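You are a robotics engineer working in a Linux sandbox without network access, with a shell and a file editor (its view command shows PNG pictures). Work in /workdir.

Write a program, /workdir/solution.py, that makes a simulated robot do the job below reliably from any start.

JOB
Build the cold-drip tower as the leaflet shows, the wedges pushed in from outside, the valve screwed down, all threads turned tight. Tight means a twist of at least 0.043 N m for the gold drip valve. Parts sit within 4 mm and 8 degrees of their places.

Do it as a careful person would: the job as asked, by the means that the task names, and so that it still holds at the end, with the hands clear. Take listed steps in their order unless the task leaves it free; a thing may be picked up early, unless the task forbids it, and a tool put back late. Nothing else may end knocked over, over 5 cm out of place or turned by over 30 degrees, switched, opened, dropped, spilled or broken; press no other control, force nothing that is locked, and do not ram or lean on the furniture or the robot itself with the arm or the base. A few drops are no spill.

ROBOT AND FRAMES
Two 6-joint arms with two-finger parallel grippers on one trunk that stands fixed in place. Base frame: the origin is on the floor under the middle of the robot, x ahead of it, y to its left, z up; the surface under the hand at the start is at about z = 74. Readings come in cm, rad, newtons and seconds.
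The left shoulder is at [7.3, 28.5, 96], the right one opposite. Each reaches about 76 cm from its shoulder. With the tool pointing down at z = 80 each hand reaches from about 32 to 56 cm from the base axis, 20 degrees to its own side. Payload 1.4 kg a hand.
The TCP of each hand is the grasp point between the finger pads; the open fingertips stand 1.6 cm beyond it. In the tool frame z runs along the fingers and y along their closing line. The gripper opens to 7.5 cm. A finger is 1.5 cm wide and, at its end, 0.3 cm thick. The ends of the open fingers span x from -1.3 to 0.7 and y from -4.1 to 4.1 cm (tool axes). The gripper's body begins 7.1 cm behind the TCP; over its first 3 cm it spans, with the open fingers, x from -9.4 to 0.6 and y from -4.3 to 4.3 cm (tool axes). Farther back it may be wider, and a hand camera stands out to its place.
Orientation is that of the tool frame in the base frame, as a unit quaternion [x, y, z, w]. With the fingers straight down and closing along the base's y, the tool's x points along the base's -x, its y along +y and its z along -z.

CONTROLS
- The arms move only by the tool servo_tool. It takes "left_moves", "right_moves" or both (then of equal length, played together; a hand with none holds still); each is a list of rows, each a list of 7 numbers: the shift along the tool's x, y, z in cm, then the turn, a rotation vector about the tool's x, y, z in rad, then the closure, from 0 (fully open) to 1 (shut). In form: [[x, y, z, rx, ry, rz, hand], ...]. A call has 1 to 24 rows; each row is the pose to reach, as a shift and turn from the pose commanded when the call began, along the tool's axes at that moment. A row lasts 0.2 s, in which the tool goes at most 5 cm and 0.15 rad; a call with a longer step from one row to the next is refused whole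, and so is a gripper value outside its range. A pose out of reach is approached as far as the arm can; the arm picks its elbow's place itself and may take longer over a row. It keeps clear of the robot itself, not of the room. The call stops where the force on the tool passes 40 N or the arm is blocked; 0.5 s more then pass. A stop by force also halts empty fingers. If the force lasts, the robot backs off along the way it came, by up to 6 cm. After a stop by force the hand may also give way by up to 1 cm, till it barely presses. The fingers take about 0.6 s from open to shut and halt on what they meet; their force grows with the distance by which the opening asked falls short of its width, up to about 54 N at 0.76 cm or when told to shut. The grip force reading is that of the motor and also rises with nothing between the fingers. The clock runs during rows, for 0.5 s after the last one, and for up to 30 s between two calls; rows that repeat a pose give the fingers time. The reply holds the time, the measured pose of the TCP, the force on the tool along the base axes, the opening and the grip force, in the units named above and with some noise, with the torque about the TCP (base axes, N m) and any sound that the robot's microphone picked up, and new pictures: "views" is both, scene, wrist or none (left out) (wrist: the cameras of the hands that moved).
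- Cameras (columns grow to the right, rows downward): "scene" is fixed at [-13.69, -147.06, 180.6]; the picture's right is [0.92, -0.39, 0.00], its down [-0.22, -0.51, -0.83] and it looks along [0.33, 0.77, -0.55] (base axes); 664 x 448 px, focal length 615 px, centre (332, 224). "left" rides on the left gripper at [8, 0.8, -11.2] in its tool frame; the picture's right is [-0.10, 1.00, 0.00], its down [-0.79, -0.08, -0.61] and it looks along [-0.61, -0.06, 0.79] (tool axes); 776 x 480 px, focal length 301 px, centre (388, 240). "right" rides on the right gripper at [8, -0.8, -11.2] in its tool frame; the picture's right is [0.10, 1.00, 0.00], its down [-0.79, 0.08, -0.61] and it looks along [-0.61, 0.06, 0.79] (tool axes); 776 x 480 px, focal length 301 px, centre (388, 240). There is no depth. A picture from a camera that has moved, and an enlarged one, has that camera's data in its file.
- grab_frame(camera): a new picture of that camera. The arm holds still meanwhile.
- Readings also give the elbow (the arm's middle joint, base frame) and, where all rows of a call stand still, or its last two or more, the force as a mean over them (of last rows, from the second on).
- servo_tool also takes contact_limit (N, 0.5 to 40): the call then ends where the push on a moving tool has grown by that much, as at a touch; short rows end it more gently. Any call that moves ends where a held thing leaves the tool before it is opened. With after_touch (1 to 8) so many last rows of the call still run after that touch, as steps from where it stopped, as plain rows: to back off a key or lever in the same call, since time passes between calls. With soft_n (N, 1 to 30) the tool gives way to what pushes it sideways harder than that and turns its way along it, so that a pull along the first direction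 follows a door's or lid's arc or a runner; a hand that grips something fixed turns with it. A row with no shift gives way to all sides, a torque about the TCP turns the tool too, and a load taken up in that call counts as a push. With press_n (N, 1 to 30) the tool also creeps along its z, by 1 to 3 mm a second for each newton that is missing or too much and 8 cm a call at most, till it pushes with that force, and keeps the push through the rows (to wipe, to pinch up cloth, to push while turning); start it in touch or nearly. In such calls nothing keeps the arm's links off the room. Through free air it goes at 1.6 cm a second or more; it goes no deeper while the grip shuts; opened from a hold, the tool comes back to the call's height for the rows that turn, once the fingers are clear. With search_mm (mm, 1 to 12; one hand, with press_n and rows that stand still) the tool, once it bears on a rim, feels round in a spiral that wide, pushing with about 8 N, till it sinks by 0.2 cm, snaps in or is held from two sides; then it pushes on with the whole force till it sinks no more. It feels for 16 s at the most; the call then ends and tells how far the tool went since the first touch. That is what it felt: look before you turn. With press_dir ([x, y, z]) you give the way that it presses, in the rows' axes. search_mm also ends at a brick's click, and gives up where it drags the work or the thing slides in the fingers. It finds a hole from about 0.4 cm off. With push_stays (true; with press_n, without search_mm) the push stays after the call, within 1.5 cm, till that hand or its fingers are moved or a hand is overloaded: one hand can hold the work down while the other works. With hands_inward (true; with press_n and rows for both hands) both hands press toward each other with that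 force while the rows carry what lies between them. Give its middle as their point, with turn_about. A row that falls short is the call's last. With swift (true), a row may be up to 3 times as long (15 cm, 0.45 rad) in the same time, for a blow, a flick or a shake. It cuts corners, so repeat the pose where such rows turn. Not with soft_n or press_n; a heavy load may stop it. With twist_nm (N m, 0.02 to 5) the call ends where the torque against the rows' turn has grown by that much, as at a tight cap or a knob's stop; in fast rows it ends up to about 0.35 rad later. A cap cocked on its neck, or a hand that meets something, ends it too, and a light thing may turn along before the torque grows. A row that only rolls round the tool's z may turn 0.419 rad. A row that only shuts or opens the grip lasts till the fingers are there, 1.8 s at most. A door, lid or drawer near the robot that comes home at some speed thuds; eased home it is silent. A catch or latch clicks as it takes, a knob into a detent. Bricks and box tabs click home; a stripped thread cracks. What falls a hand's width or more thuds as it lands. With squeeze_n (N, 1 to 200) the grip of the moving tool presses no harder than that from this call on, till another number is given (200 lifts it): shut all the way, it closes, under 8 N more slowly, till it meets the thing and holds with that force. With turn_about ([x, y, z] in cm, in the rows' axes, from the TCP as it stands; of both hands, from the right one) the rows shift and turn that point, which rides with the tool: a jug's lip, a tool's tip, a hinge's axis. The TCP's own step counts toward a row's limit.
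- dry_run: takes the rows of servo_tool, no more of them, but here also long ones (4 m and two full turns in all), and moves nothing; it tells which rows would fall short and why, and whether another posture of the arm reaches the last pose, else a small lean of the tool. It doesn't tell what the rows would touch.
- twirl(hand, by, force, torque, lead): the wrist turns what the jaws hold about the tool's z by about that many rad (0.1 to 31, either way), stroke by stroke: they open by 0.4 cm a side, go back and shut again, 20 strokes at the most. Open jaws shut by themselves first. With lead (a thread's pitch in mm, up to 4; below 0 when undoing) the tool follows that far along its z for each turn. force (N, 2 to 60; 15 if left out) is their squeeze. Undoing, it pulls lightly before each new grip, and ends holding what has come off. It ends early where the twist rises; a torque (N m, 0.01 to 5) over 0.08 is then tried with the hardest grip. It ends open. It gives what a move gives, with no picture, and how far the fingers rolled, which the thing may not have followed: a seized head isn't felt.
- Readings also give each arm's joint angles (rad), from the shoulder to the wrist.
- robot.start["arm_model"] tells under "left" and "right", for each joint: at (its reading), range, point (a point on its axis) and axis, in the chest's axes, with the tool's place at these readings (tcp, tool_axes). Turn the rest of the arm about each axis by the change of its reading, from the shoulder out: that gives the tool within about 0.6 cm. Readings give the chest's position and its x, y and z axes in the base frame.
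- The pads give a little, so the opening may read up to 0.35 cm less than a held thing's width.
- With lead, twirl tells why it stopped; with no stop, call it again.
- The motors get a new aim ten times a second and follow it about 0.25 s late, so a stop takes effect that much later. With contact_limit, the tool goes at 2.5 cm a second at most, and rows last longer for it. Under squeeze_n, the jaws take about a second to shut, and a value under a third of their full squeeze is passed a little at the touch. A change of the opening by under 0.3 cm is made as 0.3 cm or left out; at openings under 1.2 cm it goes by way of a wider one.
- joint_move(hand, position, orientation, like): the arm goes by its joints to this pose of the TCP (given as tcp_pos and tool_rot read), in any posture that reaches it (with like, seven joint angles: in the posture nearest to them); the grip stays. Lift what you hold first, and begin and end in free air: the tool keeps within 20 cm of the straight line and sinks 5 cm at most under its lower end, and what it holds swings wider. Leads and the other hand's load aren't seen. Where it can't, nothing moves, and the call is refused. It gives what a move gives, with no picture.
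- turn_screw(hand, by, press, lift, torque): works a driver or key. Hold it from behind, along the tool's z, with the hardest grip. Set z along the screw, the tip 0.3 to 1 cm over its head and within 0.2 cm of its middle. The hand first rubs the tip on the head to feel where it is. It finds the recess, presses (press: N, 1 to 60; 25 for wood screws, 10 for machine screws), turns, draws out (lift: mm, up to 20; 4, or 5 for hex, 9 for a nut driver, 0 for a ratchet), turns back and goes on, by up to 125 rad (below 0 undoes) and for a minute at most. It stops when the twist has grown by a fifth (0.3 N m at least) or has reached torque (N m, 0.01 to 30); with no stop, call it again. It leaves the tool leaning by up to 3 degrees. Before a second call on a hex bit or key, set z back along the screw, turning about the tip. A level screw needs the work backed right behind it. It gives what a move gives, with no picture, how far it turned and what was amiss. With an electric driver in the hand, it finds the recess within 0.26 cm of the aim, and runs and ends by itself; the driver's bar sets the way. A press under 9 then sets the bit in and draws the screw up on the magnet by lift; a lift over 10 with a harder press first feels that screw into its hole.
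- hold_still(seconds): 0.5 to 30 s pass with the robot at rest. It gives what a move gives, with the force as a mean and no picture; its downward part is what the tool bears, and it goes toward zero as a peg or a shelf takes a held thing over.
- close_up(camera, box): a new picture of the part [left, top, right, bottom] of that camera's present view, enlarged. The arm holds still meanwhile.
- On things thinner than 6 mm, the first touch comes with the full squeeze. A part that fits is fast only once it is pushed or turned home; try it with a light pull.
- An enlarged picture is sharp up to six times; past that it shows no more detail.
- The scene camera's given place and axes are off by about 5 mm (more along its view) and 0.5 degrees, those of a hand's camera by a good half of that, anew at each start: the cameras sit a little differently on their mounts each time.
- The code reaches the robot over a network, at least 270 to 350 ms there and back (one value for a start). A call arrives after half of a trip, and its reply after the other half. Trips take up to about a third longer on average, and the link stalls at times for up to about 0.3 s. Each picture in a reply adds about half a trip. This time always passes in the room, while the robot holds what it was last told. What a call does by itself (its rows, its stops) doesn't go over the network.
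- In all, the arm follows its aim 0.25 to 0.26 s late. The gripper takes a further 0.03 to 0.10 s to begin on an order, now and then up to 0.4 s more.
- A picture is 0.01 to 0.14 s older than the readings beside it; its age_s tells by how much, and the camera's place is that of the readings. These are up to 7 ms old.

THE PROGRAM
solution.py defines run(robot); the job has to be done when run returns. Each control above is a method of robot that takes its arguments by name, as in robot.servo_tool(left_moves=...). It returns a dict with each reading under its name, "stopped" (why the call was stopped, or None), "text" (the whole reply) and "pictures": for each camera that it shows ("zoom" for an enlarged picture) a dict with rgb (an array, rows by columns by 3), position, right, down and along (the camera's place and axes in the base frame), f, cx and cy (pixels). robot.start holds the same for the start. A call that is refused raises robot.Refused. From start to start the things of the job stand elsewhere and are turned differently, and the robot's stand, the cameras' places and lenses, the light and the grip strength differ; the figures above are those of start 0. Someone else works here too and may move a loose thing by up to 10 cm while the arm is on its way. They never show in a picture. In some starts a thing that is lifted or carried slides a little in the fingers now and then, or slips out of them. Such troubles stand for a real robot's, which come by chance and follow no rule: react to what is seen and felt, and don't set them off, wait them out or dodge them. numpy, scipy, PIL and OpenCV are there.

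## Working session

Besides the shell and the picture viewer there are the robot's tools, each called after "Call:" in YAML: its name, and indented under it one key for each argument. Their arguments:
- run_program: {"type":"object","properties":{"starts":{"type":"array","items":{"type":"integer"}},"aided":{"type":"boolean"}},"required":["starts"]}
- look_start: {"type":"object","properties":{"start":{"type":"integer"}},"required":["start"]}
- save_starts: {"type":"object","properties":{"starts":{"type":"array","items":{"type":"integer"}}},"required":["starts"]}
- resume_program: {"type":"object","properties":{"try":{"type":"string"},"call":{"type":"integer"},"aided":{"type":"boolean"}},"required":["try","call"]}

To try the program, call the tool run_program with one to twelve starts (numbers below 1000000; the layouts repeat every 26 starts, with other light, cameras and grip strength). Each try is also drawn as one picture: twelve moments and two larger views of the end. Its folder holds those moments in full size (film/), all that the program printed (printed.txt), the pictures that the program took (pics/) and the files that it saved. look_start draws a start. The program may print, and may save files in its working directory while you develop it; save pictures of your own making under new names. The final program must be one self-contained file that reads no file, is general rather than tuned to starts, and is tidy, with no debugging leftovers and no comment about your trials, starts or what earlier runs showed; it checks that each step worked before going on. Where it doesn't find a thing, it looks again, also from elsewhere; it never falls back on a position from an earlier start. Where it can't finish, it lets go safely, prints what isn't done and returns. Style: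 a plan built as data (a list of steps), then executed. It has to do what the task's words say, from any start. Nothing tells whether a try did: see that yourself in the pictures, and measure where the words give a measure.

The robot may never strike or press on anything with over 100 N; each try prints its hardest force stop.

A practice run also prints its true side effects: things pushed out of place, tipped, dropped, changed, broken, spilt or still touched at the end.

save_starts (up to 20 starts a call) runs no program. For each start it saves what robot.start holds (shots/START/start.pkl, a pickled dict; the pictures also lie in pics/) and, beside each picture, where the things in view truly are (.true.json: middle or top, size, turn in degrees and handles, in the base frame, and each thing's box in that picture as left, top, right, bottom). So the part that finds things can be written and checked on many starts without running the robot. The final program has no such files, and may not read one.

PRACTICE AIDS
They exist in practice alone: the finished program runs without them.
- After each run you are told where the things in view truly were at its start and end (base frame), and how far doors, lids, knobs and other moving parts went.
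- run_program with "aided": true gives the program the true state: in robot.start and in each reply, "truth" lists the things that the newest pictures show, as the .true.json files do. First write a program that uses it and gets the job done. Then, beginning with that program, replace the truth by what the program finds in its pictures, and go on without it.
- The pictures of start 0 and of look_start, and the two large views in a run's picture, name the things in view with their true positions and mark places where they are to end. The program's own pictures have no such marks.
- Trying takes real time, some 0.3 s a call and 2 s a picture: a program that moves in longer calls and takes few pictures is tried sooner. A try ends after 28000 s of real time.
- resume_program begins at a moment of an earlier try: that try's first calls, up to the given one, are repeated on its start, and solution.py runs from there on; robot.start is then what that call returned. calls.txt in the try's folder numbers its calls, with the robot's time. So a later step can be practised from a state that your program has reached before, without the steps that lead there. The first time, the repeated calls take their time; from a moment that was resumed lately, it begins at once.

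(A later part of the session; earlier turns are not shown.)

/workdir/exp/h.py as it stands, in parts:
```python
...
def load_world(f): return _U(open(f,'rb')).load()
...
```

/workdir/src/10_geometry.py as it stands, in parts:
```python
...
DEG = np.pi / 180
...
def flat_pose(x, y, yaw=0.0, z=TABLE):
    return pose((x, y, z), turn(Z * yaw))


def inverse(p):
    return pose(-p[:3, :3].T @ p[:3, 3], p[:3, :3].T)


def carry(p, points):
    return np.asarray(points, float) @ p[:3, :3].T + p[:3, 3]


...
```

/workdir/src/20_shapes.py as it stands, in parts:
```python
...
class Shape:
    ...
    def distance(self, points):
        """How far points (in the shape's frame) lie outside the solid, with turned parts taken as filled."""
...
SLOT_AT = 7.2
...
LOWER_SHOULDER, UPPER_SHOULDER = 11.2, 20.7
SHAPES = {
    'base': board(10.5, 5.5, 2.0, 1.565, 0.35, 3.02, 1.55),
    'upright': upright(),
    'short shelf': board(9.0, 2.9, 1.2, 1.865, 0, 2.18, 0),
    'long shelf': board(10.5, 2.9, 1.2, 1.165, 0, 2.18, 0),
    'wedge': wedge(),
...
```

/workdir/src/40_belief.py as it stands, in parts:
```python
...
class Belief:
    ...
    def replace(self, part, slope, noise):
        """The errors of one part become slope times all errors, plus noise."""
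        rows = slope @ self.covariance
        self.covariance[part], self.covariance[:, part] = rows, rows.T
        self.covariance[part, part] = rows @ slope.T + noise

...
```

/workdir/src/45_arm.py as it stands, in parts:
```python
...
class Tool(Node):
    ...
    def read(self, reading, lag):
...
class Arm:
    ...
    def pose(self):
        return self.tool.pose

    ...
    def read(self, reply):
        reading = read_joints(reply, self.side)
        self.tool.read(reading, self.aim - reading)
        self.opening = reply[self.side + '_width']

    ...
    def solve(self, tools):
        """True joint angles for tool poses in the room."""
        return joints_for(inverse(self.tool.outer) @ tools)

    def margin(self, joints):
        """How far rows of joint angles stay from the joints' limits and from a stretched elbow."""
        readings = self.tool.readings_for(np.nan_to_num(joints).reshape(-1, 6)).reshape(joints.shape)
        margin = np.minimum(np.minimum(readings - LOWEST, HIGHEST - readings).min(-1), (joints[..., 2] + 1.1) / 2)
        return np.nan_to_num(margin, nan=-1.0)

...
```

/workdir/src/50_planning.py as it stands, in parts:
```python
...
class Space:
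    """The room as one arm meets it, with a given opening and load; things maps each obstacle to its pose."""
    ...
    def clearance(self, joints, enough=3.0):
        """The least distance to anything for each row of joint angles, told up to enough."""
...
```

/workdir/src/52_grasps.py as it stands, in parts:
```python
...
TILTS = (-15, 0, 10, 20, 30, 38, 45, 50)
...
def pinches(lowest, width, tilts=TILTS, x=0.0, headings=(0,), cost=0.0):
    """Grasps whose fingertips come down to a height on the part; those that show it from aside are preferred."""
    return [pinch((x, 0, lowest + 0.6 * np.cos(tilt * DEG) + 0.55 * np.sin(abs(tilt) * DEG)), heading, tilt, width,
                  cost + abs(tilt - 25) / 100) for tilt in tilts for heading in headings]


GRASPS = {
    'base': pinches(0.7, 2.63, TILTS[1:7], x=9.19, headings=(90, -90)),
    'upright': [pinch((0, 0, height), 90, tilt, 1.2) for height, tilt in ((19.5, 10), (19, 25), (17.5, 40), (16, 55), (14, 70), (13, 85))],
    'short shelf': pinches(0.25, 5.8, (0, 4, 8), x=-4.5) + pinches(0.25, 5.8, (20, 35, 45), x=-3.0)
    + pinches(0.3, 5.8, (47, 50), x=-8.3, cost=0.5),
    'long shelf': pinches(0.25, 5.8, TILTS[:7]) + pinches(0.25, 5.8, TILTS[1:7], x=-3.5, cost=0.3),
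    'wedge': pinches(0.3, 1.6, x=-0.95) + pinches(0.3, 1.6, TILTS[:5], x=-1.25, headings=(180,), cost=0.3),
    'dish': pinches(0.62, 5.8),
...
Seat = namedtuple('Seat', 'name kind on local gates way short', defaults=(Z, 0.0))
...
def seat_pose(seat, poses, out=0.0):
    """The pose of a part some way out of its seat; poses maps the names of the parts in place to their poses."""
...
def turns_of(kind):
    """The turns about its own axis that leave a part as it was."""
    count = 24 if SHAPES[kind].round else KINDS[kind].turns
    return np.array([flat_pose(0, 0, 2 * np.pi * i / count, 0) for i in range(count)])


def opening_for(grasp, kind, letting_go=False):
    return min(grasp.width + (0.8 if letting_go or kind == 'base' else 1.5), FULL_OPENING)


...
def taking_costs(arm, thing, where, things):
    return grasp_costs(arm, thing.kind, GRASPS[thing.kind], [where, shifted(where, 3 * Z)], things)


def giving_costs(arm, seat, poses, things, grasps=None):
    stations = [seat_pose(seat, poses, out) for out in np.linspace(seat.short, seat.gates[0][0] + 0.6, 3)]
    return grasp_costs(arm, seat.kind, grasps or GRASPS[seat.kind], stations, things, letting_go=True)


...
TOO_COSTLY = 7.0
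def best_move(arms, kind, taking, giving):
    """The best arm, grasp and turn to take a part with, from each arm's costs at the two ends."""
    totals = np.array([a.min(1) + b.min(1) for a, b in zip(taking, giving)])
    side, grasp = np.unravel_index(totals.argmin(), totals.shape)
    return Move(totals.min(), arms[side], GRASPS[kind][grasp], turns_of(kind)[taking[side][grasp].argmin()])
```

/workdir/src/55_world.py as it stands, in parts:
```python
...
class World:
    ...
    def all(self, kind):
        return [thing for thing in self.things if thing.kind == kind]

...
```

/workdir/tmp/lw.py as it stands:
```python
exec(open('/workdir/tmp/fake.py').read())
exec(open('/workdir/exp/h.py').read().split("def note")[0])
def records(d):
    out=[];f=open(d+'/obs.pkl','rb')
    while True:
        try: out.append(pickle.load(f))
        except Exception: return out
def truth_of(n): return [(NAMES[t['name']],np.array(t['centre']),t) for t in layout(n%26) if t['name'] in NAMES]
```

```bash
cd /workdir && cat >> src/52_grasps.py <<'EOF'


UPRIGHTS = ('first upright', 'second upright')
SEATS = {seat.name: seat for seat in (
    Seat('first upright', 'upright', ('base',), pose((-SLOT_AT, 0, 0.4)), ((1.6, 0.12),)),
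    Seat('second upright', 'upright', ('base',), pose((SLOT_AT, 0, 0.4)), ((1.6, 0.12),)),
    Seat('dish', 'dish', ('base',), pose(1.55 * Z), ((0.45, 0.1),)),
    Seat('carafe', 'carafe', ('dish',), pose(0.4 * Z), ((1.1, 0.15),)),
    Seat('collar', 'collar', ('carafe',), pose(5.4 * Z), ((0.8, 0.08),)),
    Seat('short shelf', 'short shelf', UPRIGHTS, pose(LOWER_SHOULDER * Z), ((12.6, 0.13), (9.5, 0.14))),
    Seat('brewing glass', 'brewing glass', ('short shelf',), pose(-1.4 * Z), ((2.6, 0.18),)),
    Seat('basket', 'basket', ('brewing glass',), pose(1.46 * Z), ((3.84, 0.3), (1.04, 0.14))),
    Seat('spreader', 'spreader', ('basket',), pose(4.05 * Z), ((0.65, 0.15),)),
    Seat('long shelf', 'long shelf', UPRIGHTS, pose(UPPER_SHOULDER * Z), ((3.1, 0.13),)),
    Seat('first wedge', 'wedge', UPRIGHTS[:1], flat_pose(-0.6, 0, 0, 21.9), ((2.5, 0.1),), -X, 0.6),
    Seat('second wedge', 'wedge', UPRIGHTS[1:], flat_pose(0.6, 0, np.pi, 21.9), ((2.5, 0.1),), -X, 0.6),
    Seat('blue glass', 'blue glass', ('long shelf',), pose(-1.4 * Z), ((2.6, 0.18),)),
    Seat('lid', 'lid', ('blue glass',), pose(6.78 * Z), ((0.72, 0.06),)),
    Seat('valve', 'valve', ('blue glass',), pose(1.6 * Z), ((6.95, 0.12),)),
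)}
EOF
cat > tmp/p3.py <<'EOF'
exec(open('/workdir/tmp/lw.py').read())
from multiprocessing import Pool
class Th:
    def __init__(s,k): s.kind=k;s.shape=SHAPES[k]
def site(w,B):
    things={Th('base'):B};poses={'base':B};out={}
    for n,seat in SEATS.items():
        out[n]=np.array([giving_costs(a,seat,poses,things).min(1) for a in w.arms]);poses[n]=things[Th(seat.kind)]=seat_pose(seat,poses)
    return out
if __name__=='__main__':
  w=load_world('tmp/W/%s.pkl'%sys.argv[1]);a=w.left
  for k,G in GRASPS.items():
    T=pose((30,30,90));c=[Space(a,{Th(k):T},opening_for(g,k,True)).clearance(np.nan_to_num(a.solve(T@turns_of(k)@g.tool)))[np.argmax(a.margin(a.solve(T@turns_of(k)@g.tool)))] for g in G]
    if min(c)<.3: print('self',k,np.round(c,1))
  t0=time.time();o=site(w,flat_pose(38,0,np.pi/2));print(time.time()-t0)
  for n,c in o.items(): print('%-14s'%n,*[' '.join('%3.1f'%x if x<10 else ' - ' for x in ci)+' |' for ci in c])
  def job(a):
    o=site(w,flat_pose(a[0],a[1],a[2]*DEG));c={n:v.min() for n,v in o.items()};n=max(c,key=c.get);return '%4.1f%-4s'%(min(c[n],99),''.join(x[:2] for x in n.split()))
  with Pool(2) as p:
    for x,y in [(30,0),(36,0),(42,0),(48,0),(54,0),(32,-12),(42,-12),(50,-12),(34,-24),(44,-24)]:
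        print(x,y,*p.map(job,[(x,y,yaw) for yaw in range(0,180,15)]))
EOF
python3 tmp/p3.py 11
```

```text
self base [0.3 0.3 0.5 0.5 0.7 0.7 0.7 0.7 0.6 0.6 0.4 0.4]
self short shelf [ 0.8  0.1 -0.7 -1.4 -3.4 -4.2 -9.6 -9.7]
self long shelf [ 0.7  0.8  0.8  0.8  0.1 -0.7 -1.2  0.8 -0.1 -1.9 -3.4 -4.2 -4.7]
self wedge [ 0.7  0.7  0.7  0.6 -0.8 -1.7 -2.2 -2.4 -4.9 -0.6  0.7  0.7  0.7]
self valve [ 0.8  0.8  0.8 -4.9  0.8  0.8  0.8  0.8  0.8  0.7 -2.1]
0.628040075302124
first upright   -  0.5 0.1 0.1 0.7 0.5 | 0.9 0.1 0.1 0.1 0.7 0.3 |
second upright 0.4 0.1 0.1 0.1 0.7 0.5 |  -  0.7 0.1 0.1 0.7 1.0 |
dish           5.3 1.3 1.1 1.0 1.0 1.0 1.0 1.0 | 4.8 1.3 1.1 1.0 1.0 1.0 1.0 1.0 |
carafe         2.5 0.3 0.2 0.1 0.1 0.2 0.2 0.2 | 2.1 0.3 0.2 0.1 0.1 0.2 0.2 0.2 |
collar         1.8 0.3 0.2 0.1 0.1 0.1 0.2 0.2 | 1.4 0.6 0.2 0.1 0.1 0.1 0.2 0.2 |
short shelf     -   -   -   -   -   -  9.1 2.5 |  -   -   -   -   -   -  9.1 2.5 |
brewing glass  2.8 5.4 0.4 0.3 0.3 0.3 0.4 0.4 0.3 | 2.3 4.2 0.5 0.3 0.3 0.3 0.4 0.4 0.3 |
basket         2.3 5.9 0.8 0.5 0.5 0.5 0.6 0.6 0.6 | 1.8 3.6 1.3 0.5 0.5 0.5 0.6 0.6 0.6 |
spreader       2.4 4.1 2.0 1.6 1.5 1.5 1.6 1.6 | 2.7 4.9 2.4 1.6 1.5 1.5 1.6 1.6 |
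long shelf      -   -   -  0.7 0.1 0.2 0.2  -   -  0.6 0.3 0.3 0.3 |  -   -   -  2.1 0.2 0.2 0.2  -   -  1.3 0.3 0.3 0.3 |
first wedge     -   -   -   -   -   -   -   -   -   -   -   -  6.1 |  -   -   -  2.8 1.0 0.8 0.8 0.8 2.3  -   -   -   -  |
second wedge    -   -  7.7 1.4 0.8 0.7 0.7 0.8 1.6  -   -   -   -  |  -   -   -   -   -   -   -   -   -   -   -   -   -  |
blue glass     5.4  -   -  0.3 0.1 0.1 0.2 0.2 0.3 |  -   -   -  0.7 0.1 0.1 0.2 0.2 0.3 |
lid             -   -   -  9.1 0.5 0.5 0.5 0.6 |  -   -   -   -  0.5 0.5 0.5 0.6 |
valve          0.4 0.3 0.3 0.9  -   -   -  1.5 4.1  -   -  | 0.4 0.3 0.3 0.9  -   -   -  1.8 4.2  -   -  |
30 0 99.0fiwe 28.3fiwe  3.2shsh  3.0shsh  2.5shsh  2.5shsh  2.2shsh  1.9shsh  1.8shsh  1.8shsh  1.9shsh 10.2sewe
36 0  9.0shsh  9.1shsh  8.5shsh  5.9sewe  4.4sewe  2.6sewe  2.5shsh  2.5shsh  2.6fiwe  3.1fiwe  6.0shsh  7.3shsh
42 0 99.0sewe 99.0sewe 99.0sewe 99.0sewe 99.0sewe 99.0sewe  2.5shsh 99.0fiwe 99.0fiwe 99.0fiwe 99.0fiwe 99.0fiwe
48 0 99.0sewe 99.0sewe 99.0sewe 99.0sewe 99.0sewe 99.0sewe  2.5shsh 99.0fiwe 99.0fiwe 99.0fiwe 99.0fiwe 99.0fiwe
54 0 99.0sewe 99.0sewe 99.0sewe 99.0sewe 99.0sewe 99.0sewe 99.0shsh 99.0fiwe 99.0fiwe 99.0fiwe 99.0fiwe 99.0fiwe
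32 -12  1.6shsh  1.5sp    9.2fiwe  1.7fiwe  1.6shsh  1.8shsh  3.9fiwe 99.0fiwe  6.6fiwe  2.5shsh  2.2shsh  3.5sewe
42 -12  2.5shsh  2.5shsh  2.5shsh  2.5shsh  2.5shsh  2.5shsh 99.0fiwe 99.0fiwe 99.0fiwe  3.2fiwe  2.5shsh  2.5shsh
50 -12 99.0sewe 99.0sewe 99.0sewe 99.0sewe 99.0sewe 99.0sewe 99.0fiwe 99.0fiwe 99.0fiwe 99.0fiwe 99.0fiwe 99.0fiwe
34 -24 10.8fiwe 55.9fiwe  2.1fiwe  1.5sp    2.5fiwe  7.4fiwe  8.1fiwe  2.1fiwe  2.1shsh  1.8shsh  1.6shsh  1.5sp  
44 -24  2.5shsh  2.5shsh  2.5shsh  2.5shsh  2.5shsh 99.0fiwe 99.0fiwe 99.0losh  2.5shsh  2.5shsh  2.5shsh  2.5shsh
```

```bash
cd /workdir && python3 - <<'EOF'
p='src/52_grasps.py';s=open(p).read()
s=s.replace("pinches(0.3, 1.6, TILTS[:5], x=-1.25, headings=(180,), cost=0.3)","pinches(0.7, 1.6, TILTS[1:7], x=-1.3, headings=(180,), cost=0.6)")
open(p,'w').write(s)
EOF
cat > src/70_site.py <<'EOF'


# ---------------------------------------------------------------- choosing where to build

Standin = namedtuple('Standin', 'name shape')
STOPOVER_COST = 2.5
HARDEST_FIRST = ('first wedge', 'second wedge', 'short shelf', 'long shelf', 'valve', 'lid')


def room_at(shape, where, things):
    """The gap between a shape at a pose and the nearest of some things."""
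    back = inverse(where)
    return min([shape.distance(carry(back @ there, thing.shape.hull)).min() for thing, there in things.items()
                if np.linalg.norm(carry(back @ there, thing.shape.middle) - shape.middle) < shape.radius + thing.shape.radius + 6] + [6.0])


def move_cost(arms, kind, taking, giving):
    """The cost of bringing a part, directly or by way of the table."""
    return min(best_move(arms, kind, taking, giving).cost, np.min(taking) + np.min(giving) + STOPOVER_COST)


def rehearse(world, site, loose, limit):
    """The cost of building the tower at a site among the loose things, or infinity if it passes a limit."""
    base, = world.all('base')
    poses, rooms, things = {'base': site}, {}, {**loose, Standin('base', base.shape): site}
    for name, seat in SEATS.items():
        part = next((thing for thing in things if thing in loose and thing.kind == seat.kind), None)
        things = {thing: where for thing, where in things.items() if thing is not part}
        rooms[name], poses[name] = (part, things), seat_pose(seat, poses)
        things = {**things, Standin(name, SHAPES[seat.kind]): poses[name]}
    total = 0.0
    for name in sorted(SEATS, key=lambda name: name not in HARDEST_FIRST):
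        part, things = rooms[name]
        giving = [giving_costs(arm, SEATS[name], poses, things) for arm in world.arms]
        cost = np.min(giving)
        if part and cost < TOO_COSTLY:
            taking = [taking_costs(arm, part, part.pose, things) for arm in world.arms]
            cost = move_cost(world.arms, part.kind, taking, giving)
        total += min(cost, 20) + 20 * (cost > TOO_COSTLY)
        if total > limit:
            return np.inf
    return total
EOF
cat > tmp/p4.py <<'EOF'
exec(open('/workdir/tmp/lw.py').read())
from multiprocessing import Pool
def job(s):
    w=load_world('tmp/W/%s.pkl'%s);base,=w.all('base');loose={t:t.pose for t in w.things if t is not base};t0=time.time()
    S=[(x,y,yaw) for x in range(28,49,2) for y in range(-28,29,2) for yaw in range(0,180,15)]
    S=[(s_,flat_pose(s_[0],s_[1],s_[2]*DEG)) for s_ in S];S=[(s_,P,room_at(base.shape,P,loose)) for s_,P in S if carry(P,base.shape.corners)[:,0].min()>22]
    F=[x for x in S if x[2]>1.0];t1=time.time()-t0
    F=[F[i] for i in np.random.default_rng(0).permutation(len(F))[:50]]
    C=sorted([(rehearse(w,P,loose,60),s_,round(r,1)) for s_,P,r in F]);here=rehearse(w,base.pose,loose,200)
    return '%2d free %d (%.0fs, %.0fs) here %.0f | '%(s,sum(x[2]>1 for x in S),t1,time.time()-t0,here)+' '.join('%.0f %s %.1f;'%x for x in C[:4])+' n<45: %d'%sum(c[0]<45 for c in C)
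with Pool(2) as p:
    for r in p.imap(job,[0,1,2,3,6,8,9,11,12,14,19]): print(r)
EOF
python3 tmp/p4.py
```

```text
 0 free 299 (3s, 68s) here 94 | 15 (36, -14, 45) 1.8; 17 (40, -12, 45) 3.7; 17 (38, -16, 30) 1.3; 17 (40, -10, 45) 2.9; n<45: 32
 1 free 76 (4s, 72s) here 14 | 14 (34, -14, 0) 3.1; 14 (36, -14, 0) 1.5; 14 (36, -14, 15) 2.5; 14 (36, -12, 0) 1.2; n<45: 30
 2 free 120 (3s, 60s) here 20 | 15 (44, -6, 165) 1.3; 15 (46, -6, 165) 2.8; 15 (44, -2, 165) 1.1; 15 (48, -6, 165) 3.3; n<45: 41
 3 free 357 (4s, 52s) here 63 | 21 (46, -6, 165) 2.0; 22 (48, -6, 165) 2.0; 22 (48, -4, 165) 1.4; 24 (46, -2, 0) 1.0; n<45: 9
 6 free 6 (4s, 8s) here inf | 49 (28, -18, 90) 2.0; inf (28, -28, 90) 2.2; inf (28, -26, 90) 2.2; inf (28, -24, 90) 2.2; n<45: 0
 8 free 30 (3s, 36s) here 108 | 15 (34, 14, 0) 1.4; 15 (36, 14, 0) 1.4; 15 (38, 14, 0) 1.4; 15 (34, 12, 15) 2.4; n<45: 26
 9 free 214 (4s, 72s) here 15 | 13 (34, 6, 0) 4.2; 13 (36, 6, 0) 4.2; 14 (34, 4, 165) 2.1; 14 (40, 10, 15) 1.2; n<45: 43
11 free 111 (3s, 37s) here inf | 56 (44, -2, 165) 1.3; 58 (44, 0, 0) 2.7; 59 (44, 2, 165) 1.8; 59 (40, -6, 75) 1.3; n<45: 0
12 free 36 (3s, 47s) here 79 | 16 (48, 8, 15) 1.6; 16 (48, 10, 30) 1.5; 17 (46, 8, 15) 1.4; 19 (48, 18, 135) 2.0; n<45: 14
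14 free 7 (3s, 12s) here 94 | 16 (48, 8, 105) 1.7; 18 (46, 8, 105) 1.2; 18 (48, 6, 105) 1.0; 18 (48, 8, 120) 1.3; n<45: 5
19 free 556 (3s, 62s) here 24 | 18 (34, 2, 90) 1.7; 19 (36, -2, 75) 3.1; 19 (42, -6, 0) 4.7; 21 (34, -6, 90) 1.7; n<45: 31
```

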